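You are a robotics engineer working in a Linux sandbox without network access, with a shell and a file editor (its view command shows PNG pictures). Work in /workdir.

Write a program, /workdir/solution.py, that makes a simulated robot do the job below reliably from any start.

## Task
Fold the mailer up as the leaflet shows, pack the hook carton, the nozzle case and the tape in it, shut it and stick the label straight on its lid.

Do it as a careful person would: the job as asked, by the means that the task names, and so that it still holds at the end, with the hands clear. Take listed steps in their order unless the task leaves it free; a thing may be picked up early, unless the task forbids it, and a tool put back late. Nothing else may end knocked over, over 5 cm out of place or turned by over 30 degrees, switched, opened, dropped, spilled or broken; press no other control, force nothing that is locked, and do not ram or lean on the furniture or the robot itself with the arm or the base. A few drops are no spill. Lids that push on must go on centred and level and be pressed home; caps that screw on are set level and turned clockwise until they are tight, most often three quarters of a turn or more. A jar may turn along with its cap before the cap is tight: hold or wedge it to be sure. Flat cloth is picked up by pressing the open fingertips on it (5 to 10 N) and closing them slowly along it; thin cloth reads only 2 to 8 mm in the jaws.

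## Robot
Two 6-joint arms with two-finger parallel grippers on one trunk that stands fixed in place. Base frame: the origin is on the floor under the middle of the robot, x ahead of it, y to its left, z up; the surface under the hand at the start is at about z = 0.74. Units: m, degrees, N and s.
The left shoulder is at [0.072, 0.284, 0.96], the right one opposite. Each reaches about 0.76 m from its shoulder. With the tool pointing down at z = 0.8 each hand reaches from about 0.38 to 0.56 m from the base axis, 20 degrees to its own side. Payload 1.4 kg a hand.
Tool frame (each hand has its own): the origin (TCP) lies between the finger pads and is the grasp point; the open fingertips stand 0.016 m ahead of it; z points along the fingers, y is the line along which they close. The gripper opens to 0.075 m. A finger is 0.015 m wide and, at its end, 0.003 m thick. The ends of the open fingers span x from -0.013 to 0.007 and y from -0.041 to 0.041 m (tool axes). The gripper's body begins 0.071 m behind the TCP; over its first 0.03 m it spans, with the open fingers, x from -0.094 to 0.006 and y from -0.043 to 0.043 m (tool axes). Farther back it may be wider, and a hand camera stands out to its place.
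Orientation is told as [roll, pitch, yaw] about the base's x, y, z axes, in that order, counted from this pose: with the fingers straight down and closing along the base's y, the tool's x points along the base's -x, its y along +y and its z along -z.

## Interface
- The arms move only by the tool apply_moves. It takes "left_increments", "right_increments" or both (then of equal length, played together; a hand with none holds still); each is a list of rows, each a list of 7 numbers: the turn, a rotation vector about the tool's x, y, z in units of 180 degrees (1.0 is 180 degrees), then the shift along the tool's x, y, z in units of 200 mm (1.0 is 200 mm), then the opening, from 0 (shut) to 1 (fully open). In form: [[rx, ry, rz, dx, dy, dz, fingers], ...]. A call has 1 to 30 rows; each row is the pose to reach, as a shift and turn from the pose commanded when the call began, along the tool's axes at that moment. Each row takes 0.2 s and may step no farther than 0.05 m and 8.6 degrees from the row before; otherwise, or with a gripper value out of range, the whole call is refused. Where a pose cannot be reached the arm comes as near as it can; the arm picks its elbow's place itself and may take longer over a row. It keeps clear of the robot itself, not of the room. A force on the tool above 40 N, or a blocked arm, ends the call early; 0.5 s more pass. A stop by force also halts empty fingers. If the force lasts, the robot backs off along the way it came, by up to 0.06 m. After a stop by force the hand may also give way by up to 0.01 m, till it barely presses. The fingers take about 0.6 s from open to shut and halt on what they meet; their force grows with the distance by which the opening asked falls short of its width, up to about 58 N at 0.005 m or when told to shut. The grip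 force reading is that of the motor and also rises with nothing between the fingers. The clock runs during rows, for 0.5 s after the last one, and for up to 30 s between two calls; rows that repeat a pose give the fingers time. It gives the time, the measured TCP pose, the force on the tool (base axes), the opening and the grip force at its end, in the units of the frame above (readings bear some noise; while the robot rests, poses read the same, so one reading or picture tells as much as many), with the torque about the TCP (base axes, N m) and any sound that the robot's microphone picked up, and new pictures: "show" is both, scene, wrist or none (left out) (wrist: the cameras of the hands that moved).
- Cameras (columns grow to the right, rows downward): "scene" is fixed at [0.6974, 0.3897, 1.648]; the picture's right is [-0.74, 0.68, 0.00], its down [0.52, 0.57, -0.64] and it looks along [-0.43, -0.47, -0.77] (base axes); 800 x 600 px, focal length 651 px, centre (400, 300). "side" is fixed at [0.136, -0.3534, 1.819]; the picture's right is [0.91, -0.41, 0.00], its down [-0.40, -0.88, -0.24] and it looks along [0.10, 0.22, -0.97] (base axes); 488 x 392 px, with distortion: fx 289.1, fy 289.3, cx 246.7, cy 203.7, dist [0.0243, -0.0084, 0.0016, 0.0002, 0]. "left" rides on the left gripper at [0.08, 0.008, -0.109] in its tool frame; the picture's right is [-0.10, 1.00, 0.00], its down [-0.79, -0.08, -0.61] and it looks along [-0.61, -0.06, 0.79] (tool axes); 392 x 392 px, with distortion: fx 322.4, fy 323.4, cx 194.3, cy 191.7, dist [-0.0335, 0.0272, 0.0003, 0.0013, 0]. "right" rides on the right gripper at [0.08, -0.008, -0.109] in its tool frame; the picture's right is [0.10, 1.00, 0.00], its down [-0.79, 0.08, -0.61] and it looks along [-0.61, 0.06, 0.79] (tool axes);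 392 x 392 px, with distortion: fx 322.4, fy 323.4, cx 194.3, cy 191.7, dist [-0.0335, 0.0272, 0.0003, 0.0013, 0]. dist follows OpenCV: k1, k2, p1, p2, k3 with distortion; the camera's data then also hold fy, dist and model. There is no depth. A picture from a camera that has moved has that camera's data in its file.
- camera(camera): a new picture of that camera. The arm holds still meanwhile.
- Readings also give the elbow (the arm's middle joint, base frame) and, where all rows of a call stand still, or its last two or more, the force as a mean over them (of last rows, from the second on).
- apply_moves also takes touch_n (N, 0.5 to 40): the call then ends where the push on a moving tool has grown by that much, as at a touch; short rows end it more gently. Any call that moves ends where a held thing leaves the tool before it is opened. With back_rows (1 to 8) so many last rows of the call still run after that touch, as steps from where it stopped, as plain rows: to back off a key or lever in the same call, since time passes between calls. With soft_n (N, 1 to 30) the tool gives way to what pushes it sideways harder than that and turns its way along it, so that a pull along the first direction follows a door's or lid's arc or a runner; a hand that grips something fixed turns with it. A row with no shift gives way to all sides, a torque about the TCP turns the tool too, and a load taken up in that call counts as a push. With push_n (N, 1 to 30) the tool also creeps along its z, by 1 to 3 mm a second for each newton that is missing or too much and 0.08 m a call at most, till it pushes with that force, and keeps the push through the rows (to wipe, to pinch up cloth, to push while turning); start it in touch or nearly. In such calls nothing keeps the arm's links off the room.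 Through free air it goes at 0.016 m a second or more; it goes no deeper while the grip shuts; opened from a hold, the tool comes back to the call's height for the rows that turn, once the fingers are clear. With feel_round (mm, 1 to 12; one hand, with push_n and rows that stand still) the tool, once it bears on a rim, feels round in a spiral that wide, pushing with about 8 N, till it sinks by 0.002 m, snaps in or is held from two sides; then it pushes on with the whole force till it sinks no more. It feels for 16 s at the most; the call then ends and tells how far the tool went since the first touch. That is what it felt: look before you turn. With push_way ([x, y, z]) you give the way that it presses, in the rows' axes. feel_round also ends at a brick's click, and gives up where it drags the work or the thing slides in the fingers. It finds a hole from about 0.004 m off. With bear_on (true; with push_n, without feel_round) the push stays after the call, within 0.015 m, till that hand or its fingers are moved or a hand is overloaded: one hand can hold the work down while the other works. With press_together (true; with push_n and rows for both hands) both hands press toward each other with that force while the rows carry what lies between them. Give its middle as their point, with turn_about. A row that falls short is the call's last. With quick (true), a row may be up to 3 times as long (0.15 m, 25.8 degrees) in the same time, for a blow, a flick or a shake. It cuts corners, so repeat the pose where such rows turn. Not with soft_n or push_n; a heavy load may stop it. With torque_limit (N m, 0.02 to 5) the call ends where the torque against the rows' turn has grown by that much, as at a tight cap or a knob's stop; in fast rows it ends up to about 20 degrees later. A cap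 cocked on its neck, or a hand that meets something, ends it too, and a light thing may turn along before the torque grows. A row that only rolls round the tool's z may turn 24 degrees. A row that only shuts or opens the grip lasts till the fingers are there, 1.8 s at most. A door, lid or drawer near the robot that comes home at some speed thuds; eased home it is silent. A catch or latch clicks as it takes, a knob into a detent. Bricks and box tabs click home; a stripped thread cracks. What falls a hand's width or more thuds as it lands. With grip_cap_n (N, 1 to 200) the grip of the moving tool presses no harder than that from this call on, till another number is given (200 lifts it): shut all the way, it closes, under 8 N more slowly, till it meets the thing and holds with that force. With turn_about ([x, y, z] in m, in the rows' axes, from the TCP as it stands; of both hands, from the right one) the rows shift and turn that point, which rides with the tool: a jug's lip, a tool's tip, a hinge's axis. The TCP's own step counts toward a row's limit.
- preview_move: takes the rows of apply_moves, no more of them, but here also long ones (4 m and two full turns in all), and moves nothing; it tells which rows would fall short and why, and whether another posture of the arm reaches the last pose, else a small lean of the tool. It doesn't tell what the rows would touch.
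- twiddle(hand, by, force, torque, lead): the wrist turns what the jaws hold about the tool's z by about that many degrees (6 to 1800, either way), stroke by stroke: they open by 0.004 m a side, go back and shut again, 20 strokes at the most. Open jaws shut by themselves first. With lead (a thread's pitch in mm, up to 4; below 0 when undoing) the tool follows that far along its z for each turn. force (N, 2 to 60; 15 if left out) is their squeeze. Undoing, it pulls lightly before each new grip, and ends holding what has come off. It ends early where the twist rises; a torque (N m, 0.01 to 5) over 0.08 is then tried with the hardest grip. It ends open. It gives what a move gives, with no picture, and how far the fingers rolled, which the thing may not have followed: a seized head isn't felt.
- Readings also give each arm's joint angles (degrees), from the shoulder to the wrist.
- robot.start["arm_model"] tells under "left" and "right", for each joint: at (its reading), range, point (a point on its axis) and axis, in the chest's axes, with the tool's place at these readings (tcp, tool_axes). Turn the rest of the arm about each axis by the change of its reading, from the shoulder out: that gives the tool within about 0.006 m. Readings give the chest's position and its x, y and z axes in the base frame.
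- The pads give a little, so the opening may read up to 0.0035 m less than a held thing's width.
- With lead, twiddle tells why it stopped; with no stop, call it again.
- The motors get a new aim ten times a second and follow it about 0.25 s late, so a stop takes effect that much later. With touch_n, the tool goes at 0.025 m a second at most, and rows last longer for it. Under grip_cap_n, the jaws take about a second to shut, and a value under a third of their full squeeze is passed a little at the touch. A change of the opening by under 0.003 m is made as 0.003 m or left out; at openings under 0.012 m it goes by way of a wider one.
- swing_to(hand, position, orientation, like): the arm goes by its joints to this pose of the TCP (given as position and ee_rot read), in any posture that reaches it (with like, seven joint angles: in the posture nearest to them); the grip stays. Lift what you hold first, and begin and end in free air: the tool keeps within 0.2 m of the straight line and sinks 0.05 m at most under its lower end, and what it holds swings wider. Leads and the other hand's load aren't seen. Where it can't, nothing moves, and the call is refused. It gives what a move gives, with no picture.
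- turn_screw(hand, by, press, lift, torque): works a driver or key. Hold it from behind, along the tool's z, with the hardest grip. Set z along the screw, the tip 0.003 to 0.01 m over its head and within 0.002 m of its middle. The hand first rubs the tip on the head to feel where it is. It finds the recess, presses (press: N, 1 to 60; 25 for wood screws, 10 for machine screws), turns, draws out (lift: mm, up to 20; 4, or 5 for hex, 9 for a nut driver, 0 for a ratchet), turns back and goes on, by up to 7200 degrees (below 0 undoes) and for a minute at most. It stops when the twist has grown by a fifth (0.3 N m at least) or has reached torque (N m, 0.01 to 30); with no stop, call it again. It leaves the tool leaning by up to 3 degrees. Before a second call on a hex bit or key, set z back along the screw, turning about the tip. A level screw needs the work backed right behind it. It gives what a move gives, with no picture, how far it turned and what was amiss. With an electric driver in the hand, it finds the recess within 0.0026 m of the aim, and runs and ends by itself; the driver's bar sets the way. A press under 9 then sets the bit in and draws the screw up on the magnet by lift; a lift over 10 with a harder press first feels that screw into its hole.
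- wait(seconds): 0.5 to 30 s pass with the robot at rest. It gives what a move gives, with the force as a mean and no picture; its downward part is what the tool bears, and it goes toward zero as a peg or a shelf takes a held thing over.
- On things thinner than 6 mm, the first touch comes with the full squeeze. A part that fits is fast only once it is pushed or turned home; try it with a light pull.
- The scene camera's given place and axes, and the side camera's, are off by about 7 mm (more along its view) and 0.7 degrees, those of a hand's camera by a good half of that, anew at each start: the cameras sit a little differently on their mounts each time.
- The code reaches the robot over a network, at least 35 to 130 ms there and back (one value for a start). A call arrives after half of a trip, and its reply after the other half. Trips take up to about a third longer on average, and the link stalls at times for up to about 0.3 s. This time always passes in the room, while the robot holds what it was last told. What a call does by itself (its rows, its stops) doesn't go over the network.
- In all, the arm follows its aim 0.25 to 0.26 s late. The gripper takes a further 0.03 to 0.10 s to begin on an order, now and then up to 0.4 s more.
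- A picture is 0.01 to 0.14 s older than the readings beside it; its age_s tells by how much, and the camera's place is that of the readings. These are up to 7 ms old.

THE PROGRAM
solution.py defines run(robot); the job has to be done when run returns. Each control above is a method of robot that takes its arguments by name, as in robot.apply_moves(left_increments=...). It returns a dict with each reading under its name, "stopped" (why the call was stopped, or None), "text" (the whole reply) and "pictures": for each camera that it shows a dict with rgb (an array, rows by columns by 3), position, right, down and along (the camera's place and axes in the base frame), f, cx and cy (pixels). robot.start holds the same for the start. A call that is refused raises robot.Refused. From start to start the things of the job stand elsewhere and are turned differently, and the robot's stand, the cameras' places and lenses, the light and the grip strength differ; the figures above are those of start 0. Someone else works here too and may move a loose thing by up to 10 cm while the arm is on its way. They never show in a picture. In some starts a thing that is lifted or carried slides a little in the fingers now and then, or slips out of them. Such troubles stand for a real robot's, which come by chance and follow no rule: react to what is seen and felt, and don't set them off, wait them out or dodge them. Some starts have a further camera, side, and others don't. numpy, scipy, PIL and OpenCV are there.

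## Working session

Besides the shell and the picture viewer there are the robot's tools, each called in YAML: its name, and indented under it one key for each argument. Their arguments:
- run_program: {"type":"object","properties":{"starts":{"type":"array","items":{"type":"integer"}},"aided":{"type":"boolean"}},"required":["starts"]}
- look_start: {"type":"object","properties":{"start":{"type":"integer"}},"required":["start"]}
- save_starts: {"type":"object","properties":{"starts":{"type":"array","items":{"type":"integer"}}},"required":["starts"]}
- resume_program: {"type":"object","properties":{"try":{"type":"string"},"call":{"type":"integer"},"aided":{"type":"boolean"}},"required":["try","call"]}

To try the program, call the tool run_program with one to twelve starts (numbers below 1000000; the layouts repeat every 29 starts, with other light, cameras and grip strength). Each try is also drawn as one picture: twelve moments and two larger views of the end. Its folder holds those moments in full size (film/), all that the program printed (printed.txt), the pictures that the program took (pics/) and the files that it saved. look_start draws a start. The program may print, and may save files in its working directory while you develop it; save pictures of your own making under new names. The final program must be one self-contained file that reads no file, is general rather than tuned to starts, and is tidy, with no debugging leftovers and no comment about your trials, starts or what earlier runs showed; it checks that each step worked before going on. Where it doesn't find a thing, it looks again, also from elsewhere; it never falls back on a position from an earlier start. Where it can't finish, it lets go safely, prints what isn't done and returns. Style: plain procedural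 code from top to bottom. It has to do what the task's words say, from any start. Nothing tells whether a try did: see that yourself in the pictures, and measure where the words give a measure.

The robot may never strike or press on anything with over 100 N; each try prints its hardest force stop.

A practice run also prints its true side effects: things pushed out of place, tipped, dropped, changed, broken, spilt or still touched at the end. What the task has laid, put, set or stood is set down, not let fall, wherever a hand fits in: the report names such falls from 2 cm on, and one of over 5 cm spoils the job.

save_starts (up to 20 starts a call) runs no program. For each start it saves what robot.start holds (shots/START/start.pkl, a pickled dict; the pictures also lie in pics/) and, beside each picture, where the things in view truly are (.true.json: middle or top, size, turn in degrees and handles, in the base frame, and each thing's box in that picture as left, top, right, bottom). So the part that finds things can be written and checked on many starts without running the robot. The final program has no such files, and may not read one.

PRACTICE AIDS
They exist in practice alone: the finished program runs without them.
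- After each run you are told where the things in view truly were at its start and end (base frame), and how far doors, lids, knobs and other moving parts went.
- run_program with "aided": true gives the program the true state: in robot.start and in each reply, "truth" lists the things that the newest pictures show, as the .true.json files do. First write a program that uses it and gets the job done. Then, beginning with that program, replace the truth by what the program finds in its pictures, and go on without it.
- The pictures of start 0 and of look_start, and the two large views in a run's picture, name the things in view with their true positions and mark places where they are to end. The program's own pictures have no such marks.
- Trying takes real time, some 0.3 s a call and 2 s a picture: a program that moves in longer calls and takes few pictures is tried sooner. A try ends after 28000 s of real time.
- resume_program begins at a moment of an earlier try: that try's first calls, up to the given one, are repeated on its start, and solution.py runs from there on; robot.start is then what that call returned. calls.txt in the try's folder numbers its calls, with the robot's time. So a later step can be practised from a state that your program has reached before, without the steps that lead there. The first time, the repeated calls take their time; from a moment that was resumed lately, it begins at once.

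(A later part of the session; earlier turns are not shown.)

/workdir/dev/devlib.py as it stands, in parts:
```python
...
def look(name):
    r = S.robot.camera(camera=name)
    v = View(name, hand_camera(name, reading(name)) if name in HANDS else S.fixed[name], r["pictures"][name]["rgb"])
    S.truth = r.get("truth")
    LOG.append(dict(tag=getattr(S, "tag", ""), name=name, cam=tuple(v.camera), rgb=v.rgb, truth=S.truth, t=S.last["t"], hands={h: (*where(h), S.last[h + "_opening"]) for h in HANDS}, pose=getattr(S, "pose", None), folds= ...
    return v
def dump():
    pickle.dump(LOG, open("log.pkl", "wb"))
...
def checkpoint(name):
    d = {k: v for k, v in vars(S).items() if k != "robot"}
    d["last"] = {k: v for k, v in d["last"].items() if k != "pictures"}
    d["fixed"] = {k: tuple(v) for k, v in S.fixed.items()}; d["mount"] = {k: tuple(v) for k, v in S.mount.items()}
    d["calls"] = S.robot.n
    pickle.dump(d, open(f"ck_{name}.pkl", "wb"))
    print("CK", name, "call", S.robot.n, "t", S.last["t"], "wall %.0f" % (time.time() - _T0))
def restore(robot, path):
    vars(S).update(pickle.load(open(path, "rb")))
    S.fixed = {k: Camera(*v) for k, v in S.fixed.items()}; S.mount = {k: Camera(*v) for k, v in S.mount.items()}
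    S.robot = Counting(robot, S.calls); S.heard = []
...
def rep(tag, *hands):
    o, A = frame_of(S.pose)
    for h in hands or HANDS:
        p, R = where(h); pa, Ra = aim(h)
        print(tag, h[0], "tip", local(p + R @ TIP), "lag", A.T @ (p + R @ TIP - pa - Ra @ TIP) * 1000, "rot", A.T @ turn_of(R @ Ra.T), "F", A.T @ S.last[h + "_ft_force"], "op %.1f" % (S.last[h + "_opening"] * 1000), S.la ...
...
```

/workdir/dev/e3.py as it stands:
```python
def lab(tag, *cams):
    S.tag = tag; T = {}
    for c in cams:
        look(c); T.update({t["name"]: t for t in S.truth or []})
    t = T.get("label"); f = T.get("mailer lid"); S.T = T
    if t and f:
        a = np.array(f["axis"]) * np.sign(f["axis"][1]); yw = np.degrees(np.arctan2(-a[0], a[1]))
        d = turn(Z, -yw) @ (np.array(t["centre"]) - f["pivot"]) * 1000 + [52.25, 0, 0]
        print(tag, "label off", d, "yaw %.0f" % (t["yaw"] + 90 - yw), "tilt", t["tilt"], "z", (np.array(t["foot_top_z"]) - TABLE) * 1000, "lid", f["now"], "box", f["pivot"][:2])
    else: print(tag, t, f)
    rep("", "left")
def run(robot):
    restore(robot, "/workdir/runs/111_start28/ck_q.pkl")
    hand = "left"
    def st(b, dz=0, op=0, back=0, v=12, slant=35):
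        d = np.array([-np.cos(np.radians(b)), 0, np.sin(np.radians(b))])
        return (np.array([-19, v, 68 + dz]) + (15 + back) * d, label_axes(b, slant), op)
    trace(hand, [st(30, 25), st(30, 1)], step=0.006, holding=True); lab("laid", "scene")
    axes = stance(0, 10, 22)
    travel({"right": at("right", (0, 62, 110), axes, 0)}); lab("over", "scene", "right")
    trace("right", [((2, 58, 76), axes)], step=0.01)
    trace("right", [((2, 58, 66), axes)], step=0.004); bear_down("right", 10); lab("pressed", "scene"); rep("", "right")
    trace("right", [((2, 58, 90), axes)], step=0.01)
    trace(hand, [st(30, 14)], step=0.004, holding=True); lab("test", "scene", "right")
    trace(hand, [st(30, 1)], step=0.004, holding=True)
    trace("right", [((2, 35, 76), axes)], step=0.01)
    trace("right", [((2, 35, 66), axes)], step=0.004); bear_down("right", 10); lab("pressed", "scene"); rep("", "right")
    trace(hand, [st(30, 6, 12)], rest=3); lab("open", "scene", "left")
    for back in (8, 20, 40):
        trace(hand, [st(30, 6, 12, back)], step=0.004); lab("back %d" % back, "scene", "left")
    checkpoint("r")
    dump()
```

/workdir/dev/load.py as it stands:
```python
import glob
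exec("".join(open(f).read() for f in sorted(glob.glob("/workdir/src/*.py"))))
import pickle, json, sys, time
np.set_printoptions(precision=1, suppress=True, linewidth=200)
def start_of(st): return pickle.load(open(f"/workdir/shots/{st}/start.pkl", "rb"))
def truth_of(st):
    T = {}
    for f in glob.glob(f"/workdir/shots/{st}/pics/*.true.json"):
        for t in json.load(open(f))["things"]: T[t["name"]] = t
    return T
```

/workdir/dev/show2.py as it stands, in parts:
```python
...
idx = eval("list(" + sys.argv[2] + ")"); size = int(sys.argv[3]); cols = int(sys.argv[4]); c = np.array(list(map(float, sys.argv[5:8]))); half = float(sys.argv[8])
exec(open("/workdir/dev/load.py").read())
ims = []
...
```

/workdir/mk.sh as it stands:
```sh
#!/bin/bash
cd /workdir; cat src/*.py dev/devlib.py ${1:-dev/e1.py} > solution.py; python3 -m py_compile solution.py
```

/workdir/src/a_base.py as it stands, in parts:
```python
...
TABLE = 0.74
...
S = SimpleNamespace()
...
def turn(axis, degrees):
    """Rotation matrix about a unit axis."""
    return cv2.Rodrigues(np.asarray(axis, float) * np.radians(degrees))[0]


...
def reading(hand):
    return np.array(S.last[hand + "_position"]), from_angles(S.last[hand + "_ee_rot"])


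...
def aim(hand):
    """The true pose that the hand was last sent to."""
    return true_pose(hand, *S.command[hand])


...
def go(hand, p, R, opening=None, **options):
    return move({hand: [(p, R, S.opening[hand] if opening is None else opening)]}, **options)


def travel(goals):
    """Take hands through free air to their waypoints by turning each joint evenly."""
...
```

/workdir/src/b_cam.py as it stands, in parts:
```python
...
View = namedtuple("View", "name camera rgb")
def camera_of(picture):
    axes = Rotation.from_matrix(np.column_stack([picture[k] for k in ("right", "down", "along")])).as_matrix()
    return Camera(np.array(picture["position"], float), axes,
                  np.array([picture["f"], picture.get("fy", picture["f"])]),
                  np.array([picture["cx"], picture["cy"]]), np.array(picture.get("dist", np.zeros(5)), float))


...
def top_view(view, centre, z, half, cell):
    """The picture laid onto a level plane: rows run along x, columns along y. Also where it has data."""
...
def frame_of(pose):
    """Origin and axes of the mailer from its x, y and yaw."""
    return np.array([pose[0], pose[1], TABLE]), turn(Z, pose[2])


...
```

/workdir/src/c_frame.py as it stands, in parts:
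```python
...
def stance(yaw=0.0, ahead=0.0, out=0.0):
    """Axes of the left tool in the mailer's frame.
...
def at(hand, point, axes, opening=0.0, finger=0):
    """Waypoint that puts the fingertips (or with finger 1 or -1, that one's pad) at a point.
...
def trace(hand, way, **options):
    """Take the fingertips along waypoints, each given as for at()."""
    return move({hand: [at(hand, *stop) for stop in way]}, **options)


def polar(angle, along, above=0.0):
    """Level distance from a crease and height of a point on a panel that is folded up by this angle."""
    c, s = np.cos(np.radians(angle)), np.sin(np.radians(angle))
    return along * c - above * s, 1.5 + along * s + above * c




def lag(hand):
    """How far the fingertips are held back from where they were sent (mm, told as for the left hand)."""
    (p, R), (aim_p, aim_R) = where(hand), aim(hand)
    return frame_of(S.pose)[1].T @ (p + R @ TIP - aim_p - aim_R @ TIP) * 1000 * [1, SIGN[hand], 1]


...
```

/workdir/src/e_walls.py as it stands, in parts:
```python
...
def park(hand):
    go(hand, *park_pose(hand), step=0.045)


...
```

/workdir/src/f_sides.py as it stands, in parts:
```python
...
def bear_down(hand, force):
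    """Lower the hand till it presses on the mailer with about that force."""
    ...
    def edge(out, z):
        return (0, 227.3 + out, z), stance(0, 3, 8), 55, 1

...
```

```bash
cd /workdir && cat > src/i_label.py <<'E'
# ---------------------------------------------------------------- the label

FEEDER = 75  # height of the label on it, mm
LID = 67.5


def label_grip(dip, slant, u, v, z, opening=0.0, roll=0.0):
    """Stop for the lower pad, with the jaws over and under the label's near edge.

    The hand slants in from the left, and the plane between its jaws dips toward the label's far edge.
    """
    axes = turn(X, roll) @ turn(Y, dip) @ turn(Z, -slant) @ np.column_stack([-Y, -Z, X])
    return np.array([u, v, z], float), axes, opening, 1


def on_corner(dip, back=0):
    """Place along u and height of the pinch when the label's near strip is bent up by the dip."""
    out, z = polar(dip, 17 + back)
    return -15 - out, z - 1.5


def take_label(dip, slant):
    """Scoop up the label's free left corner, pinch it and peel the label off sideways."""
    opening, (u, z) = np.interp(dip, [35, 65], [26, 42]), on_corner(dip)
    under = min(-36, -43.5 + 8 / np.tan(np.radians(dip)))
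    travel({"left": at("left", *label_grip(dip, slant, -62, 44, FEEDER + 40, opening))})
    trace("left", [label_grip(dip, slant, -62, 44, FEEDER - 8, opening)], step=0.015)
    trace("left", [label_grip(dip, slant, under, 40, FEEDER - 8, opening)], step=0.008)
    lab("under", "left")
    trace("left", [label_grip(dip, slant, under, 40, FEEDER - 2, opening),
                   label_grip(dip, slant, u, 40, FEEDER + z, opening)], step=0.005)
    lab("up", "left")
    trace("left", [label_grip(dip, slant, u, 40, FEEDER + z)], rest=3, grip_cap_n=200)
    lab("shut", "left")
    way = []
    for roll, line in ((8, 28), (16, 25), (24, 15), (24, -10), (24, -50), (24, -150)):
        point = [0, line, FEEDER] + turn(X, roll) @ [u, 40 - line, z]
        way.append(label_grip(dip, slant, *point, roll=roll))
    trace("left", way, step=0.005, swing=3, holding=True)
    lab("off", "left", "scene")


def lay_label(dip, slant):
    """Lay the label on the lid, pin its far edge with the right hand and draw the lower finger out."""
    (u, z), (out, up) = on_corner(dip), on_corner(dip, 40)
    travel({"left": at("left", *label_grip(dip, slant, u, 20, LID + 90))})
    trace("left", [label_grip(dip, slant, u, 20, LID + z + 1)], step=0.008, holding=True)
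    lab("laid", "scene")
    axes = stance(0, 10, 22)
    travel({"right": at("right", (32, 50, 110), axes, 0)})
    trace("right", [((32, 40, LID + 8), axes)], step=0.012)
    trace("right", [((32, 40, LID - 2), axes)], step=0.004)
    bear_down("right", 12)
    lab("pinned", "scene")
    trace("left", [label_grip(dip, slant, u, 20, LID + z + 1, 12)], rest=3)
    trace("left", [label_grip(dip, slant, out, 20, LID + up + 1, 12)], step=0.005)
    lab("free", "scene")
    trace("left", [label_grip(dip, slant, out, 60, LID + 80, 12)])
    park("left")


def press_label():
    """Press the label down along its middle, then along its far and near strip."""
    axes = stance(0, 10, 10)
    depth = -lag("right")[2]
    for u in (0, 32, -29):
        trace("right", [((u, 60, LID + 15), axes)], step=0.02)
        trace("right", [((u, 60, LID - 2), axes)], step=0.005)
        bear_down("right", 12)
        p, R = aim("right")
        go("right", p + frame_of(S.pose)[1] @ [0, 0.082, 0], R, step=0.006)
        rep("wiped", "right")
        go("right", aim("right")[0] + Z * 0.02, R)
        lab("wiped", "scene")
E
python3 - <<'E'
s=open('dev/e3.py').read()
s=s[:s.index('def run')]+'''def run(robot):
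    restore(robot, "/workdir/runs/105_start28/ck_o.pkl")
    p, R = aim("left"); go("left", p - 0.03 * R[:, 2], R)
    take_label(65, 20)
    checkpoint("p")
    S.pose = S.box
    lay_label(30, 20)
    checkpoint("q")
    trace("right", [((32, 40, LID + 15), stance(0, 10, 22))])
    press_label()
    trace("right", [((-40, 20, LID + 60), stance(0, 0, 0), 75)]); lab("end", "right", "scene")
    park("right")
    dump()
'''
s=s.replace('''    else: print(tag, t, f)''','''    else: print(tag, t and (t["centre"], t["yaw"], t["tilt"], t["foot_top_z"]), T.get("label feeder", {}).get("centre"))''')
open('dev/e3.py','w').write(s)
E
./mk.sh dev/e3.py
```

```text
(no output)
```

resume_program:
  try: "107_start28"
  call: 461
  aided: true

```text
start 28: the program ran to its end; ended at 645 s after 56 calls; force stops 0; side effects: none; picture: runs/113_start28/film.png
truly, at the start (base frame, m): mailer middle [0.33, 0.002, 0.741], turned -86.0 degrees; hook carton middle [0.574, -0.285, 0.752], turned -83.0 degrees; mailer inside top [0.334, 0.002, 0.743], turned -86.0 degrees; nozzle case middle [0.494, -0.289, 0.752], turned -93.0 degrees; tape middle [0.414, -0.293, 0.752], turned 93.0 degrees; label middle [0.349, 0.374, 0.815], turned -88.0 degrees; mailer left outer wall middle [0.321, 0.127, 0.741], turned to -0.0 degrees (shut 90.0, open 0.0); mailer left wall top middle [0.319, 0.163, 0.741], turned to 0.0 degrees (shut 90.0, open 0.0); mailer left back ear middle [0.407, 0.121, 0.741], turned to 0.0 degrees (shut 90.0, open 0.0); mailer left front ear middle [0.237, 0.109, 0.741], turned to -0.0 degrees (shut 90.0, open 0.0); mailer left inner wall middle [0.316, 0.198, 0.741], turned to 0.0 degrees (shut 90.0, open 0.0); mailer back wall middle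 [0.416, 0.007, 0.741], turned to -0.0 degrees (shut 90.0, open 0.0); mailer front wall middle [0.244, -0.004, 0.741], turned to 0.0 degrees (shut 90.0, open 0.0); mailer left lid wing middle [0.494, 0.119, 0.741], turned to 0.0 degrees (shut 90.0, open 0.0); mailer lid middle [0.501, 0.013, 0.741], turned to -0.0 degrees (shut 90.0, open 0.0); mailer right outer wall middle [0.338, -0.124, 0.741], turned to -0.0 degrees (shut 90.0, open 0.0)
truly, at the end (base frame, m): mailer inside top [0.418, 0.094, 0.743], turned -87.0 degrees; label middle [0.421, 0.077, 0.807], turned -86.0 degrees; label feeder middle [0.386, 0.375, 0.777], turned -88.0 degrees; mailer left wall top middle [0.408, 0.183, 0.807], turned to 79.9 degrees (shut 90.0, open 0.0); mailer left outer wall middle [0.408, 0.187, 0.774], turned to 89.7 degrees (shut 90.0, open 0.0); mailer left lid wing middle [0.41, 0.176, 0.781], turned to 89.1 degrees (shut 90.0, open 0.0); order tray middle [0.494, -0.289, 0.746], turned -87.0 degrees; mailer lid middle [0.414, 0.093, 0.804], turned to 91.1 degrees (shut 90.0, open 0.0); mailer front wall middle [0.359, 0.09, 0.774], turned to 89.2 degrees (shut 90.0, open 0.0); mailer back wall middle [0.467, 0.097, 0.774], turned to 91.1 degrees (shut 90.0, open 0.0); mailer right wall top middle [0.419, 0.003, 0.807], turned to 81.7 degrees (shut 90.0, open 0.0); mailer right inner wall middle [0.419, 0.007, 0.776], turned to 97.6 degrees (shut 90.0, open 0.0); mailer right outer wall middle [0.419, 0.0, 0.774], turned to 89.6 degrees (shut 90.0, open 0.0)
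truly, parts that move: mailer left outer wall turns from 90 (shut) to 0 (open) degrees: -0 at the start, -0 to 89.7 on the way, 89.7 at the end; mailer left wall top turns from 90 (shut) to 0 (open) degrees: 0 at the start, 0 to 79.9 on the way, 79.9 at the end; mailer left back ear turns from 90 (shut) to 0 (open) degrees: 0 at the start, 0 to 0 on the way, 0 at the end; mailer left front ear turns from 90 (shut) to 0 (open) degrees: -0 at the start, -0 to -0 on the way, -0 at the end; mailer left inner wall turns from 90 (shut) to 0 (open) degrees: 0 at the start, 0 to 0 on the way, 0 at the end; mailer back wall turns from 90 (shut) to 0 (open) degrees: -0 at the start, -0 to 91.2 on the way, 91.1 at the end; mailer front wall turns from 90 (shut) to 0 (open) degrees: 0 at the start, 0 to 89.2 on the way, 89.2 at the end; mailer left lid wing turns from 90 (shut) to 0 (open) degrees: 0 at the start, 0 to 89.1 on the way, 89.1 at the end
under label off [-61.7 404.6   9. ] yaw 0 tilt 0 z [74. 76.] lid 91.3 box [0.475, -0.027]
 l tip [-27.9  38.7  74.8] lag [-7.2 -1.3 -1.1] rot [ 0.4  1.7 -0.4] F [-5.2 -0.9  0.1] op 40.5 
up label off [-61.7 404.6  24. ] yaw 0 tilt 0 z [ 74. 106.] lid 91.3 box [0.475, -0.027]
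 l tip [-5.3 38.8 99.3] lag [-2.2 -1.2 -0. ] rot [ 0.3  1.1 -0. ] F [-2.7 -1.8  0.1] op 40.2 
shut label off [-61.7 404.6  23. ] yaw 0 tilt 0 z [ 74. 104.] lid 91.3 box [0.475, -0.027]
 l tip [-27.7  36.1  94.6] lag [-5.5 -3.9  4.2] rot [-0.8  1.2 -0.5] F [-5.3  1.5  6.7] op 0.0 
off label off [-60.8 400.6  62. ] yaw 2 tilt 59 z [ 75. 182.] lid 91.3 box [0.475, -0.027]
 l tip [-22.   16.5 167.2] lag [ 0.2 -0.8  0.8] rot [-0.   0.4 -0.3] F [-2.2  0.4 -1.1] op 0.0 
CK p call 473 t 589.5 wall 37
laid label off [  5.7 -17.6   9. ] yaw 0 tilt 1 z [67. 83.] lid 91.3 box [0.475, -0.027]
 l tip [-30.2  18.5  79.6] lag [-0.4 -1.5  2.6] rot [0.  0.2 0.1] F [-1.5  0.9  3.6] op 0.0 
pinned label off [  5.7 -16.6   8. ] yaw 0 tilt 0 z [66. 83.] lid 91.3 box [0.475, -0.027]
 l tip [-30.2  18.9  79.2] lag [-0.4 -1.1  2.2] rot [0.  0.3 0.2] F [0.  0.2 1.5] op 0.0 
ROOM left [2]
free label off [  4.7 -17.6   1. ] yaw 0 tilt 2 z [64. 70.] lid 91.3 box [0.475, -0.026]
 l tip [-61.   18.2 104. ] lag [ 0.3 -1.8  1.8] rot [-0.1  0.2 -0.1] F [ 1.6 -0.9 -1.2] op 12.0 
CK q call 486 t 609.5 wall 107
wiped r tip [-0.6 19.2 67.4] lag [-0.6 -2.8  4.9] rot [-0.7 -0.2  0.3] F [-4.  -6.9  8.4] op 0.0 
wiped label off [  5.7 -16.6   1. ] yaw 1 tilt 3 z [64. 70.] lid 91.4 box [0.472, 0.048]
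 l tip [-106.8  412.8  215.3] lag [ 0.4 -0.   1.3] rot [-0.2  0.4  0.2] F [ 0.1 -0.1  0.5] op 12.0 
wiped r tip [30.9 21.8 50.4] lag [-1.1 -0.2  1.5] rot [0.  0.1 0.4] F [-2.6 -3.3  0.7] op 0.0 
wiped label off [  4.5 -17.8   1. ] yaw 1 tilt 2 z [64. 70.] lid 91.2 box [0.467, 0.09]
 l tip [-106.9  412.8  215.3] lag [ 0.3 -0.   1.3] rot [-0.2  0.4  0.2] F [ 0.2  0.5 -0.1] op 12.0 
wiped r tip [-30.1  22.6  49.8] lag [-1.1  0.6  1. ] rot [0.1 0.1 0.2] F [-3.6 -3.9  0.2] op 0.0 
wiped label off [  4.7 -17.3   1. ] yaw 0 tilt 2 z [64. 70.] lid 91.2 box [0.467, 0.093]
 l tip [-107.   412.9  215.2] lag [0.2 0.1 1.2] rot [-0.2  0.4  0.2] F [ 0.3 -0.   0.7] op 12.0 
end label off [  6.1 -17.3   1. ] yaw 1 tilt 2 z [64. 70.] lid 91.1 box [0.466, 0.097]
 l tip [-107.   412.9  215.2] lag [0.2 0.1 1.2] rot [-0.2  0.4  0.2] F [1.3 0.5 0.1] op 12.0
```

```bash
cd /workdir && cat > /tmp/t.py <<'E'
exec(open('dev/load.py').read())
rows=[]
sel=eval(sys.argv[1])
for name in ('scene','side'):
    row=[]
    for s in sel:
        st=start_of(s); p=st['pictures'][name]
        im,seen=top_view(View(name,camera_of(p),p['rgb']),(0.5,0),TABLE,0.62,0.004)
        im=np.ascontiguousarray(np.uint8(im[::-1,::-1,::-1])[20:-50]); cv2.putText(im,"%d %s"%(s,name),(3,14),0,0.5,(0,0,255),1)
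        for x in (0.4,0.6): cv2.line(im,(0,int((1.12-x)/0.004)-20),(10,int((1.12-x)/0.004)-20),(0,255,0))
        row.append(im)
    rows.append(row)
n=4
cv2.imwrite('v/a.png',np.vstack([np.hstack(r[i:i+n]) for i in range(0,len(sel),n) for r in rows]))
for s in range(29):
    st=start_of(s); m=truth_of(s)['mailer']; print(s,m['centre'][:2],m['yaw']+90,np.round(st['pictures']['scene']['position'],2).tolist(),np.round(st['pictures']['side']['position'],2).tolist())
E
python3 /tmp/t.py "[0,1,4,11,12,20,21,27]"
```

```text
0 [0.306, -0.111] 21.0 [0.7, 0.39, 1.65] [0.14, -0.35, 1.82]
1 [0.438, -0.13] -11.0 [0.09, 0.71, 1.91] [0.7, 0.51, 1.66]
2 [0.318, -0.106] -2.0 [0.51, 0.67, 1.38] [0.08, -0.22, 2.13]
3 [0.383, 0.001] -3.0 [0.59, 1.09, 1.59] [0.25, 0.09, 1.88]
4 [0.266, -0.078] -6.0 [0.69, 0.47, 1.73] [0.13, 1.22, 2.14]
5 [0.355, 0.024] 13.0 [0.54, 0.8, 1.47] [-0.06, 0.65, 1.47]
6 [0.318, 0.0] 19.0 [0.74, 0.57, 1.53] [-0.03, -0.06, 2.11]
7 [0.407, -0.069] 31.0 [0.72, 0.65, 1.52] [0.07, 0.89, 1.75]
8 [0.373, -0.129] -18.0 [0.12, -0.57, 1.7] [0.87, 0.64, 1.92]
9 [0.456, -0.051] 4.0 [0.45, 0.79, 1.47] [0.39, 1.42, 1.89]
10 [0.43, -0.177] -11.0 [0.33, 0.69, 1.4] [0.79, 1.18, 1.98]
11 [0.293, 0.022] -4.0 [0.12, 0.87, 1.89] [0.78, 0.78, 1.9]
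12 [0.263, -0.085] -23.0 [0.24, 0.77, 1.4] [0.02, -0.32, 1.84]
13 [0.357, -0.136] -15.0 [0.07, 0.91, 1.55] [0.79, 0.57, 1.38]
14 [0.421, 0.048] 1.0 [0.4, 0.61, 1.66] [-0.25, 1.31, 1.77]
15 [0.354, -0.126] -12.0 [0.14, 0.63, 1.39] [-0.09, 1.22, 1.79]
16 [0.472, 0.001] -5.0 [0.62, 0.73, 1.52] [0.01, 1.66, 2.26]
17 [0.383, 0.092] -6.0 [-0.11, 1.04, 1.62] [0.64, 0.84, 1.43]
18 [0.365, 0.036] -5.0 [0.86, 0.73, 1.4] [-0.04, 0.72, 1.4]
19 [0.329, 0.043] 14.0 [0.22, 0.66, 1.54] [0.6, 1.22, 2.04]
20 [0.327, -0.063] 13.0 [-0.14, 0.51, 1.47] [0.66, 0.62, 1.47]
21 [0.261, -0.104] 0.0 [0.67, 0.64, 1.95] [0.2, -0.32, 1.81]
22 [0.434, 0.074] 5.0 [0.64, 1.04, 1.81] [-0.12, 0.86, 1.81]
23 [0.306, 0.07] 1.0 [0.18, 0.78, 1.4] [0.79, 0.68, 1.4]
24 [0.354, -0.053] -20.0 [0.67, 0.96, 1.76] [-0.08, 0.88, 1.76]
25 [0.3, -0.016] -6.0 [0.02, 1.45, 1.75] [0.56, 1.13, 1.56]
26 [0.412, 0.009] -16.0 [0.05, 0.42, 1.68] [0.92, 0.96, 2.26]
27 [0.309, -0.046] -4.0 [0.14, 0.74, 1.46] [-0.03, 1.34, 1.87]
28 [0.33, 0.002] 4.0 [0.59, 0.52, 1.64] [-0.43, 0.74, 2.18]
```

View /workdir/v/a.png

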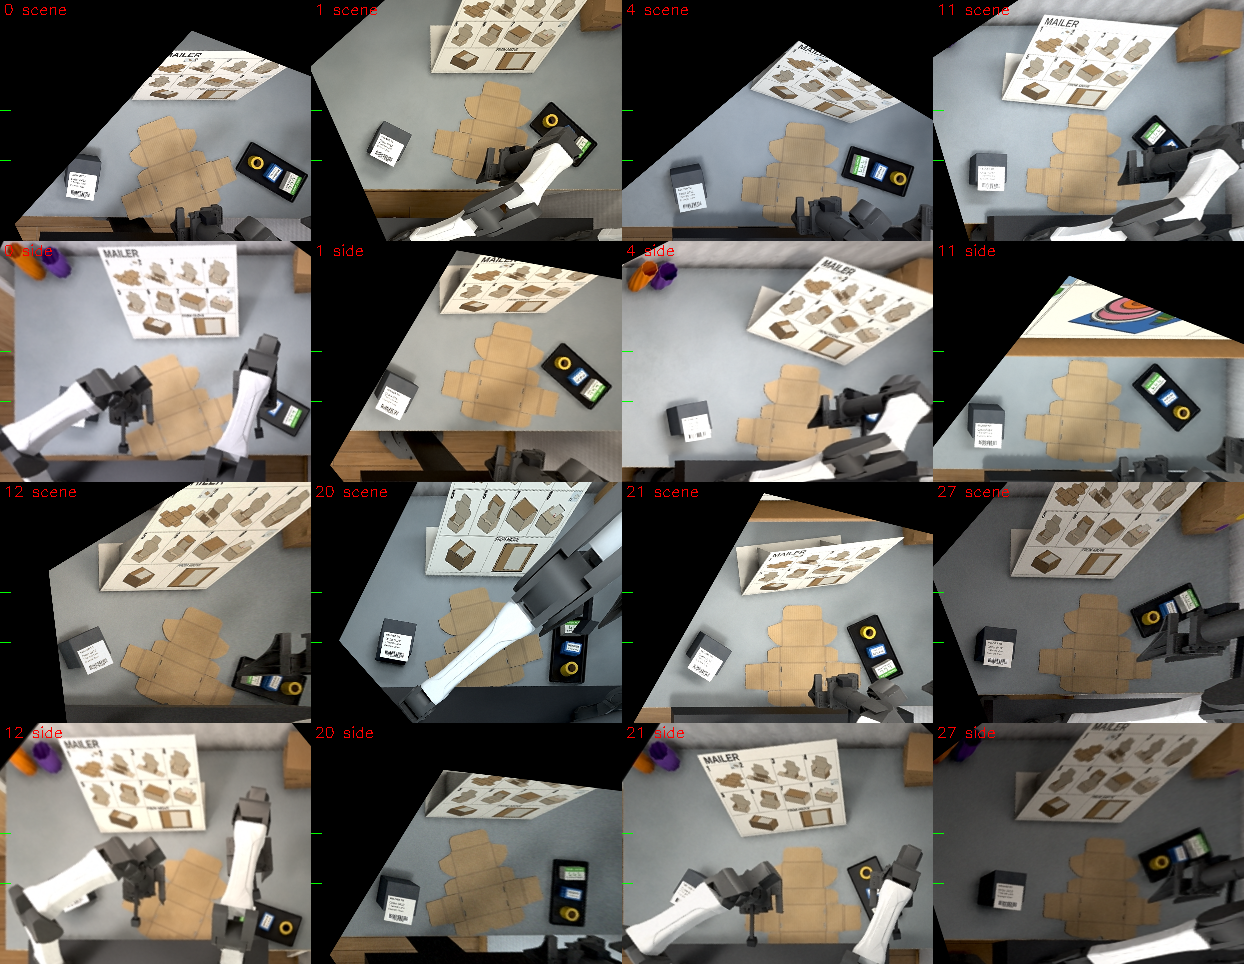

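```bash
cd /workdir && for r in 036 048 072 076 077 078 086 098 102; do d=$(ls -d runs/${r}_*); echo "=== $d"; python3 - "$d" <<'E'
import sys
s=open(sys.argv[1]+'/solution.py').read()
print(s[s.rindex('def run('):])
E
done; cat dev/pr.sh; for r in 036 048 072 076 077; do echo == $r; grep -E "moved|CK" runs/${r}_*/printed.txt | cut -c1-170; done
```

```text
=== runs/036_start28
def run(robot):
    restore(robot, "/workdir/runs/007_start28/ck_cal.pkl")
    cheat("start")
    hold("left", 75, 55, stance(-90, 5, 20))
    lift_edge("right", (80, 139.5), (0, 1), 49.5, stance(0, 0, 8), 50)
    tell("lifted")
    trace("right", [((92, 165, 60), stance(0, 0, 47), 34), ((92, 160, 16), stance(0, 0, 47), 34)])
    trace("right", [((92, 105, 16), stance(0, 0, 47), 34)], step=0.02)
    trace("right", [((92, 105, 16), stance(0, 0, 47), 0)], rest=3)
    trace("left", [((75, 55, 60), stance(-90, 5, 20))]); go("left", *park_pose("left"))
    cheat("pinched"); checkpoint("a")
    uv = (92, 111)
    trace("right", [ear(w, 50, 0, 0, uv) for w in (0, 15, 30, 42, 52)], step=0.015); robot.wait(seconds=6); S.robot.n += 1; cheat("w52"); tell("", "right")
    trace("right", [ear(w, 50, 0, 0, uv) for w in (40, 25)], step=0.015)
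    trace("right", [ear(25, 50, 0, 10, uv)], rest=2); trace("right", [ear(25, 50, 22, 10, uv)]); trace("right", [ear(25, 50, 22, 0, uv)], rest=3); cheat("regrip")
    trace("right", [ear(w, 50, 22, 0, uv) for w in (40, 55, 70, 78)], step=0.015); robot.wait(seconds=6); S.robot.n += 1; cheat("w78"); tell("", "right")
    trace("right", [ear(w, 50, 22, 0, uv) for w in (60, 43)], step=0.015)
    trace("right", [ear(43, 50, 22, 10, uv)], rest=2); trace("right", [ear(43, 50, 40, 10)]); trace("right", [ear(43, 50, 40)], rest=3); cheat("regrip"); checkpoint("b")
    for way in (((60, 40), (80, 20)), ((90, 10), (100, 0)), ((110, -4), (120, -8)), ((130, -10), (142, -12))):
        trace("right", [ear(w, b, 40) for w, b in way], step=0.015); cheat("w%d" % way[-1][0], "scene"); tell("", "right")
    robot.wait(seconds=8); S.robot.n += 1
    trace("right", [ear(w, b, 40) for w, b in ((120, -8), (100, 0), (88, 10))], step=0.015); cheat("back"); checkpoint("c")
    trace("right", [ear(88, 10, 40, 20)], rest=3); cheat("open")
    dump()

=== runs/048_start28
def run(robot):
    restore(robot, "/workdir/runs/036_start28/ck_a.pkl")
    y = 0.04
    raise_back_wall(y)
    take_ear("front", 45); checkpoint("a")
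    raise_front_wall(y); tell("handover", "left", "right")
    trace("right", [ear_grip("front", 90, 10, 45, 25)], rest=3)
    trace("right", [ear_grip("front", 90, 10, 45, 25, 55)])
    trace("left", [(np.array(FRONT_GRIP[0]) - [0, 0, 5], FRONT_GRIP[1])], step=0.005)
    park("right"); locate("held"); tell("held", "left"); checkpoint("b")
    dump()

=== runs/072_start28
def run(robot):
    restore(robot, "/workdir/runs/071_start28/ck_b.pkl")
    prepare_side("left"); checkpoint("c")
    tilt_front_wall("right", 90); locate("tilted")
    pinch_ears("left"); let_go("right", 45, 70); locate("pinched"); checkpoint("d")
    roll_side("right"); locate("rolled"); checkpoint("e")
    dump()

=== runs/076_start28
def run(robot):
    restore(robot, "/workdir/runs/072_start28/ck_c.pkl")
    tilt_front_wall("right", 90); locate("tilted")
    pinch_ears("left"); let_go("right", 45, 70); locate("pinched"); checkpoint("d")
    ok = roll_side("right"); locate("rolled"); checkpoint("e")
    if ok:
        let_go("left", 28, 80); locate("swapped"); checkpoint("f")
        ok = roll_side("left"); locate("rolled"); checkpoint("g")
    if ok:
        let_go("left", 30, 80); let_go("right", 30, 80); move({h: [park_pose(h)] for h in HANDS}); locate("done"); checkpoint("h")
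    dump()

=== runs/077_start28
def run(robot):
    restore(robot, "/workdir/runs/076_start28/ck_e.pkl")
    hold_side("right"); rep("held", "right")
    let_go("left", 28, 80); locate("swapped"); checkpoint("f")
    ok = roll_side("left"); locate("rolled"); checkpoint("g")
    if ok:
        let_go("left", 30, 80); let_go("right", 30, 80); move({h: [park_pose(h)] for h in HANDS}); locate("done"); checkpoint("h")
    dump()

=== runs/078_start28
def run(robot):
    restore(robot, "/workdir/runs/077_start28/ck_h.pkl")
    for name in GOODS:
        c, yaw = cheat_item(name)
        lean, by_ends = pick(name, c, yaw); peek("lifted", "right", "right")
        put_in(name, lean, by_ends); locate("put"); show_items(); look("right")
    park("right"); locate("packed"); show_items(); checkpoint("i")
    dump()

=== runs/086_start28
def run(robot):
    restore(robot, "/workdir/runs/078_start28/ck_i.pkl")
    locate(); S.folds.setdefault("lid", 0)
    take_side("left"); shift_mailer("left", (0.45, -0.03, 0)); bear_down("left", 25); locate("shifted")
    crease_flap(); locate("flap"); 
    let_go("left", 26, 70); trace("left", [((-40, 170, 150), leaning(20, 40), 26)]); locate("free"); checkpoint("j")
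    crease_wings(); locate("wings"); checkpoint("k")
    dump()

=== runs/098_start28
def run(robot):
    restore(robot, "/workdir/runs/094_start28/ck_l.pkl")
    S.command["left"] = reading("left")
    locate()
    travel({"left": park_pose("left")})
    shift_mailer("right", (0.422, -0.03, 0)); 
    leave_side("right")
    locate("free"); checkpoint("l")
    shut_lid("right")
    locate("shut"); checkpoint("n")
    dump()

=== runs/102_start28
def run(robot):
    restore(robot, "/workdir/runs/098_start28/ck_l.pkl")
    locate("free")
    shut_lid("right")
    locate("shut"); checkpoint("n")
    dump()

#!/bin/bash
d=$(ls -d /workdir/runs/${1}* | tail -1)
grep -v "^ *grip " $d/printed.txt | sed 's/LIW=[0-9.]* //; s/RIW=[0-9.]* //; s/LWT=[0-9.]* //; s/RWT=[0-9.]* *//; s/LOW=[0-9.]* //; s/ROW=[0-9.]* *//; s/[LR][FB]E=90[.0?]* //g; s/[LR]O=90?* //g; s/[LR]T=8[01]?* //g; s/[LR]I=9[89]?* //g; s/  */ /g' | cut -c1-140
== 036
start t38 moved [0. 0.] 0 tilt 0 
pinched t64 moved [0. 0.] 0 tilt 0 RBE=43
CK a call 49 t 63.8 wall 40
w52 t66 moved [0.2 3. ] -1 tilt 2 back=49 RBE=48 front=2
regrip t79 moved [-5.5  8.3] 2 tilt 2 back=21 lid=-1 RBE=49 front=2
w78 t81 moved [-2.1 10.2] 4 tilt 0 back=72 lid=-1 RBE=52
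regrip t94 moved [-6.1 18.2] 0 tilt 0 back=36 lid=-1 RBE=47
CK b call 69 t 94.1 wall 97
w80 t96 moved [-9.2 11.7] 8 tilt 0 back=76 lid=-1 RBE=28
w100 t98 moved [-7.3 16.9] 6 tilt 2 back=99 lid=-1 RBE=7 RW=-5
w120 t100 moved [-2.2 22.7] 1 tilt 1 back=120 RBE=-6 RW=-17
w142 t101 moved [ 4.9 23. ] -2 tilt 2 back=140 RBE=-12 RW=-21 front=2
back t112 moved [13.6 27.9] -6 tilt 1 back=88 RBE=3 RW=-9
CK c call 81 t 112.4 wall 135
open t114 moved [-2.8 15.4] 2 tilt 0 back=82 RBE=3 RW=-9
== 048
 t73 moved [3.2 0.8] -1 tilt 0 back=24 RBE=27 front=1
 t100 moved [15.6 21.2] -6 tilt 0 back=24 lid=-2 RBE=3 RW=-16 front=1
 t105 moved [0. 0.] 0 tilt 0 LFE=1 LT=1 back=81 lid=-2 RBE=3 RW=-16
CK a call 81 t 122.8 wall 113
 t135 moved [-10.7   8.9] 7 tilt 2 LFE=1 LT=1 RFE=7 back=79 lid=-1 RBE=3 RW=-16 front=90
held t147 moved [ 3.6 -3.5] 0 tilt 0 LFE=1 LT=1 RFE=10 back=79 lid=-1 RBE=3 RW=-16 front=90
CK b call 95 t 147.2 wall 173
== 072
back ear t229 moved [1. 1.] 0 tilt 0 RFE=80 RO=38 RT=7 RI=3? back=66 RBE=78 RW=-16? front=81 LBE=82
front ear t246 moved [ 7.  -0.2] -3 tilt 0 LFE=87 RFE=80 RO=38 RT=7 RI=3 back=66? RBE=78 RW=-16? front=80 LBE=82?
raised t259 moved [-0.  1.] 1 tilt 0 LFE=87? LO=42 LT=14 RFE=80 RO=38 RT=7 RI=3 back=66 RBE=78 RW=-16? front=80 LBE=82?
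CK c call 173 t 258.9 wall 226
tilted t260 moved [-1.  1.] 1 tilt 0 LFE=87? LO=42 LT=14 RFE=84 RO=38 RT=7 RI=3 back=66 RBE=78 RW=-16? front=89 LBE=82?
pinched t285 moved [ 9.  -3.1] -2 tilt 0 LFE=93 LO=36 LT=13 RFE=84 RO=38? RT=7? RI=3 back=90 RBE=78? RW=-16? front=90 LBE=92
CK d call 201 t 285.3 wall 301
rolled t298 moved [ 1. -1.] 0 tilt 0 LFE=93 LO=36 LT=13 RFE=89 RO=89 RT=89 RI=75 back=90? RBE=89 RW=-16? front=90 LBE=92
CK e call 211 t 298.4 wall 333
== 076
tilted t260 moved [-1.  2.] 1 tilt 0 LFE=87? LO=42 LT=14 RFE=84 RO=38 RT=7 RI=3 back=66 RBE=78 RW=-16? front=89 LBE=82?
stood t269 moved [ 1. -0.] 0 tilt 0 LFE=87 LO=42 LT=14 RFE=83 RO=37 RT=7? RI=3? back=82 RBE=78? RW=-16? front=89 LBE=82
slid t274 moved [0. 0.] 0 tilt 0 LFE=90 LO=41 LT=14 RFE=83 RO=36 RT=7 RI=3? back=82? RBE=79 RW=-16? front=89 LBE=91
pinched t280 moved [ 4. -2.] -2 tilt 0 LFE=92 LO=41 LT=14 RFE=83 RO=36? RT=7? RI=3 back=87 RBE=79? RW=-16? front=89 LBE=92
CK d call 200 t 280.2 wall 68
rolled t297 moved [2.  1.1] 0 tilt 0 LFE=92 LO=41 LT=14 RFE=90 RO=90 RT=81 RI=99 back=87 RBE=90 RW=-16? front=87 LBE=92
CK e call 217 t 297.0 wall 116
swapped t301 moved [0. 0.] 0 tilt 0 LFE=87 LO=36 LT=13 RFE=90 RO=90 RT=81 RI=99 back=87? RBE=90? RW=-16? front=87 LBE=82
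CK f call 222 t 300.7 wall 126
== 077
swapped t307 moved [2.  0.1] 1 tilt 0 LFE=87 LO=35 LT=13 RFE=90 RO=90 RT=81 RI=99 back=87? RBE=90 RW=-16? front=87 LBE=82
CK f call 227 t 306.6 wall 125
rolled t322 moved [ 2. -1.] -1 tilt 0 LFE=90 LO=90 LT=81 LI=100 RFE=90 RO=90 RT=81 RI=99 back=87? RBE=90 RW=-16? front=87? LBE=90
CK g call 244 t 322.3 wall 164
done t332 moved [0. 0.] 0 tilt 0 LFE=90 LO=90? LT=80 LI=100? RFE=90 RO=90 RT=81 RI=98 back=89 RBE=90? RW=-16 front=87? LBE=90?
CK h call 253 t 331.9 wall 179
```

```bash
cd /workdir && for r in 049 050 051 060 066 068 069 070 071 087 088 090 091 092 093 094; do d=$(ls -d runs/${r}_* 2>/dev/null); [ -z "$d" ] && continue; python3 - "$d" <<'E'
import sys
s=open(sys.argv[1]+'/solution.py').read()
t=s[s.rindex('def run('):]
if any(k in t for k in ('shift_mailer',)): print('===',sys.argv[1]); print(t[:900])
E
done; for r in 071 078 086 094; do echo == $r; grep -E "moved|CK" runs/${r}_*/printed.txt | cut -c1-170; done; cat dev/lay.py dev/maps.py
```

```text
=== runs/071_start28
def run(robot):
    restore(robot, "/workdir/runs/053_start28/ck_a.pkl")
    tilt_front_wall("left", 82); locate("tilted")
    raise_side("right"); locate("raised")
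    shift_mailer("left", (0.39, -0.02, 0)); locate("shifted"); checkpoint("a")
    take_front_wall("right"); let_go("left", 45, 70); bear_down("right", 19); locate("swapped"); checkpoint("b")
    prepare_side("left"); checkpoint("c")
    tilt_front_wall("right", 90); locate("tilted")
    pinch_ears("left"); let_go("right", 45, 70); locate("pinched"); checkpoint("d")
    dump()

=== runs/087_start28
def run(robot):
    restore(robot, "/workdir/runs/086_start28/ck_j.pkl")
    locate()
    take_side("left"); shift_mailer("left", (0.41, 0, 0))
    let_go("left", 26, 70); trace("left", [((-40, 170, 150), leaning(20, 40), 26)]); locate("free")
    crease_wings(); locate("wings"); checkpoint("k")
    tuck_wings(); locate("tucked"); checkpoint("l")
    dump()

=== runs/092_start28
def run(robot):
    restore(robot, "/workdir/runs/086_start28/ck_j.pkl")
    locate()
    shift_mailer("left", (0.42, 0, 0)); bear_down("left", 20); locate("shifted")
    crease_wing("right"); locate("creased")
    flatten_wing("right", 12); locate("right wing")
    take_side("right")
    let_go("left", 26, 70)
    locate("swapped")
    crease_wing("left"); locate("creased")
    flatten_wing("left", 14)
    locate("left wing"); checkpoint("l")
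    hold_rim("left")
    let_go("right", 26, 70)
    locate("rim"); checkpoint("m")
    shut_lid("right")
    locate("shut"); checkpoint("n")
    dump()

=== runs/093_start28
def run(robot):
    restore(robot, "/workdir/runs/086_start28/ck_j.pkl")
    locate()
    take_side("left"); locate("taken"); shift_mailer("left", (0.41, 0, 0)); bear_down("left", 20); locate("shifted")
    crease_wing("right"); locate("creased")
    flatten_wing("right", 12); locate("right wing")
    take_side("right")
    let_go("left", 26, 70)
    locate("swapped")
    crease_wing("left"); locate("creased")
    flatten_wing("left", 14)
    locate("left wing"); checkpoint("l")
    hold_rim("left")
    let_go("right", 26, 70)
    locate("rim"); checkpoint("m")
    shut_lid("right")
    locate("shut"); checkpoint("n")
    dump()

=== runs/094_start28
def run(robot):
    restore(robot, "/workdir/runs/086_start28/ck_j.pkl")
    locate()
    take_side("left"); locate("taken"); shift_mailer("left", (0.41, 0, 0)); bear_down("left", 20); locate("shifted")
    crease_wing("right"); locate("creased")
    flatten_wing("right", 12); locate("right wing")
    take_side("right")
    let_go("left", 26, 70)
    locate("swapped")
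    crease_wing("left"); locate("creased")
    flatten_wing("left", 14)
    locate("left wing"); checkpoint("l")
    hold_rim("left")
    let_go("right", 26, 70)
    locate("rim"); checkpoint("m")
    shut_lid("right")
    locate("shut"); checkpoint("n")
    dump()

== 071
tilted t182 moved [0. 0.] 0 tilt 0 RFE=80 back=69? RBE=78 RW=-16? front=82
raised t196 moved [-0.1 -1. ] 0 tilt 0 RFE=80 RO=42 RT=7 RI=3 back=69 RBE=78? RW=-16? front=82
shifted t199 moved [6.3 8.9] 1 tilt 0 RFE=80 RO=40 RT=7 RI=3 back=69 RBE=78 RW=-16 front=81
CK a call 136 t 199.1 wall 358
swapped t211 moved [ 1. -0.] 0 tilt 0 RFE=80 RO=42 RT=7 RI=3 back=69 RBE=78 RW=-16? front=80
CK b call 146 t 211.0 wall 392
back ear t228 moved [ 6.  -2.1] -3 tilt 0 RFE=80 RO=38 RT=7 RI=3? back=75 RBE=78 RW=-16? front=81 LBE=78 LW=50
front ear t244 moved [7.9 4.2] 0 tilt 0 LFE=87 RFE=80 RO=38 RT=7 RI=3 back=75? RBE=78 RW=-16? front=78 LBE=78? LW=50?
raised t257 moved [0. 0.] 1 tilt 0 LFE=87? LO=42 LT=14 RFE=80 RO=38 RT=7 RI=3 back=68 RBE=78 RW=-16? front=78 LBE=78? LW=50?
CK c call 173 t 257.3 wall 514
tilted t259 moved [-2.  3.] 1 tilt 0 LFE=87? LO=42 LT=14 RFE=84 RO=38 RT=7 RI=3 back=68 RBE=78 RW=-16? front=89 LBE=78? LW=50?
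pinched t278 moved [ 6. -3.] -2 tilt 0 LFE=92 LO=38 LT=14 RFE=85 RO=38? RT=7 RI=3 back=82 RBE=78? RW=-16? front=90 LBE=92 LW=46
CK d call 196 t 277.6 wall 587
== 078
put t353 moved [5.9 3.2] 4 tilt 0 LFE=90 LO=90 LT=80 LI=99 RFE=90? RO=90? RT=81 RI=98? back=89 RBE=90? RW=-16? front=89 LBE=90?
put t374 moved [4.2 4.8] 1 tilt 0 LFE=90 LO=90? LT=80 LI=99 RFE=90? RO=90? RT=81 RI=98 back=89 RBE=90? RW=-16 front=89 LBE=90?
put t394 moved [-1.3 -4.9] 2 tilt 0 LFE=90 LO=90? LT=80 LI=99 RFE=90? RO=90? RT=81 RI=98 back=89 RBE=90? RW=-16 front=89 LBE=90?
packed t396 moved [0. 0.] 0 tilt 0 LFE=90 LO=90 LT=80 LI=99? RFE=90? RO=90 RT=81 RI=98 back=89 RBE=90? RW=-16 front=89? LBE=90?
CK i call 304 t 396.1 wall 162
== 086
 t396 moved [-2.1 -0.8] -2 tilt 0 LFE=90? LO=90 LT=80 LI=99? RFE=90? RO=90 RT=81 RI=98 back=89 RBE=90? RW=-16 front=89? LBE=90?
shifted t407 moved [ 2.3 -6.1] -1 tilt 0 LFE=90? LO=90 LT=80 LI=99? RFE=90? RO=90 RT=81 RI=98 back=89 RBE=90? RW=-16? front=89 LBE=90?
flap t432 moved [ 2. -1.] 0 tilt 0 LFE=90? LO=90 LT=80 LI=99? RFE=90? RO=90 RT=81 RI=98 back=91 lid=-9 flap=78 RBE=90? RW=-16 front=89 LBE=90?
free t436 moved [-1. -0.] 0 tilt 0 LFE=90? LO=90 LT=80 LI=99? RFE=90? RO=90 RT=81 RI=98 back=91 lid=-9 flap=78 RBE=90? RW=-16 front=89 LBE=90?
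CK j call 343 t 436.2 wall 87
== 094
 t436 moved [0. 0.] 0 tilt 0 LFE=90? LO=90 LT=80 LI=99 RFE=90? RO=90 RT=81 RI=98 back=91 lid=-9 flap=78 RBE=90? RW=-16 front=89? LBE=90?
taken t443 moved [ 3.1 -5. ] -1 tilt 0 LFE=90? LO=90 LT=80 LI=100 RFE=90? RO=90? RT=81 RI=98? back=91 lid=-9 flap=78 RBE=90? RW=-16 front=89 LBE=90?
shifted t448 moved [ 6.3 -2.1] 0 tilt 0 LFE=90? LO=90 LT=80 LI=100 RFE=90? RO=90? RT=81 RI=98? back=91 lid=-9 flap=78 RBE=90? RW=-16 front=89 LBE=90?
creased t464 moved [ 2. -1.] 0 tilt 0 LFE=90? LO=90 LT=80 LI=100 RFE=90? RO=90 RT=81 RI=98 back=90 lid=-9? flap=78? RBE=90? RW=50 front=90 LBE=90?
right wing t474 moved [2. 2.] 1 tilt 0 LFE=90? LO=90 LT=80 LI=100 RFE=90? RO=90 RT=81 RI=98 back=90 lid=-9? flap=78? RBE=90? RW=84 front=90 LBE=90?
swapped t488 moved [5.1 5.9] 1 tilt 0 LFE=90? LO=90 LT=80 LI=99 RFE=90? RO=90 RT=82 RI=98 back=90 lid=-9 flap=78? RBE=90? RW=84 front=90 LBE=90?
creased t504 moved [ 2.9 -2.1] -1 tilt 0 LFE=90? LO=90 LT=80 LI=99 RFE=90? RO=90 RT=82 RI=99 back=90 lid=-9? flap=78? RBE=90? RW=84 front=90 LBE=90? LW=50
left wing t513 moved [ 2.9 -3.1] -1 tilt 0 LFE=90? LO=90 LT=80 LI=99 RFE=90? RO=90 RT=82 RI=98 back=90 lid=-10 flap=78? RBE=90? RW=84 front=90 LBE=90? LW=84
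CK l call 407 t 513.1 wall 193
rim t522 moved [-1.  0.] 0 tilt 0 LFE=90? LO=90 LT=80 LI=99 RFE=90? RO=90 RT=82 RI=98 back=90 lid=-10 flap=78 RBE=90? RW=84 front=90 LBE=90? LW=84
CK m call 415 t 521.6 wall 209
shut t544 moved [39.  -7.3] 20 tilt 0 LFE=90? LO=90 LT=80 LI=99 RFE=90? RO=90? RT=82 RI=98 back=90 lid=-14 flap=80 RBE=90? RW=83 front=90 LBE=90? LW=84
CK n call 442 t 544.3 wall 237
exec(open("/workdir/dev/load.py").read())
for st in range(29):
    T = truth_of(st); m = T["mailer"]; pose = [*m["centre"][:2], m["yaw"] + 90]; o, A = frame_of(pose)
    loc = lambda n: np.round((A.T @ (np.array(T[n]["centre"]) - o))[:2] * 1000).astype(int) if n in T else None
    print(st, "x %.2f y %+.2f yaw %+.0f" % tuple(pose), "label", loc("label"), "%+.0f" % (T["label"]["yaw"] + 90 - pose[2]) if "label" in T else "", "items", loc("hook carton"), loc("nozzle case"), loc("tape"), list(start_of(st)["pictures"]))
exec(open("/workdir/dev/load.py").read())
ims = []
for st in range(29):
    s = start_of(st); acc = []
    for n in ("scene", "side"):
        p = s["pictures"][n]; v = View(n, camera_of(p), p["rgb"])
        rgb, seen = top_view(v, (0.45, 0.0), TABLE, 0.6, 0.004); acc.append((rgb, seen))
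    im = np.where(acc[1][1][..., None], acc[1][0], acc[0][0] * acc[0][1][..., None])
    im = np.ascontiguousarray(np.uint8(im)[::-1, ::-1, ::-1])[35:235]
    px = lambda x, y: (int(150 - y / 0.004), int(150 - (x - 0.45) / 0.004) - 35)
    side = np.array([c for l in OUTLINE for c in l]) / 1000; side = side[side[:, 0] < 0.12]
    sh = np.vstack([side, side[::-1] * [1, -1]]) + [0.38, 0]
    cv2.polylines(im, [np.int32([px(*q) for q in sh])], True, (0, 0, 255), 1)
    cv2.putText(im, str(st), (3, 16), 0, 0.6, (0, 255, 0), 2); ims.append(im)
ims.append(ims[0] * 0)
cv2.imwrite("v/a.png", np.vstack([np.hstack(ims[i:i + 5]) for i in range(0, 30, 5)]))
```

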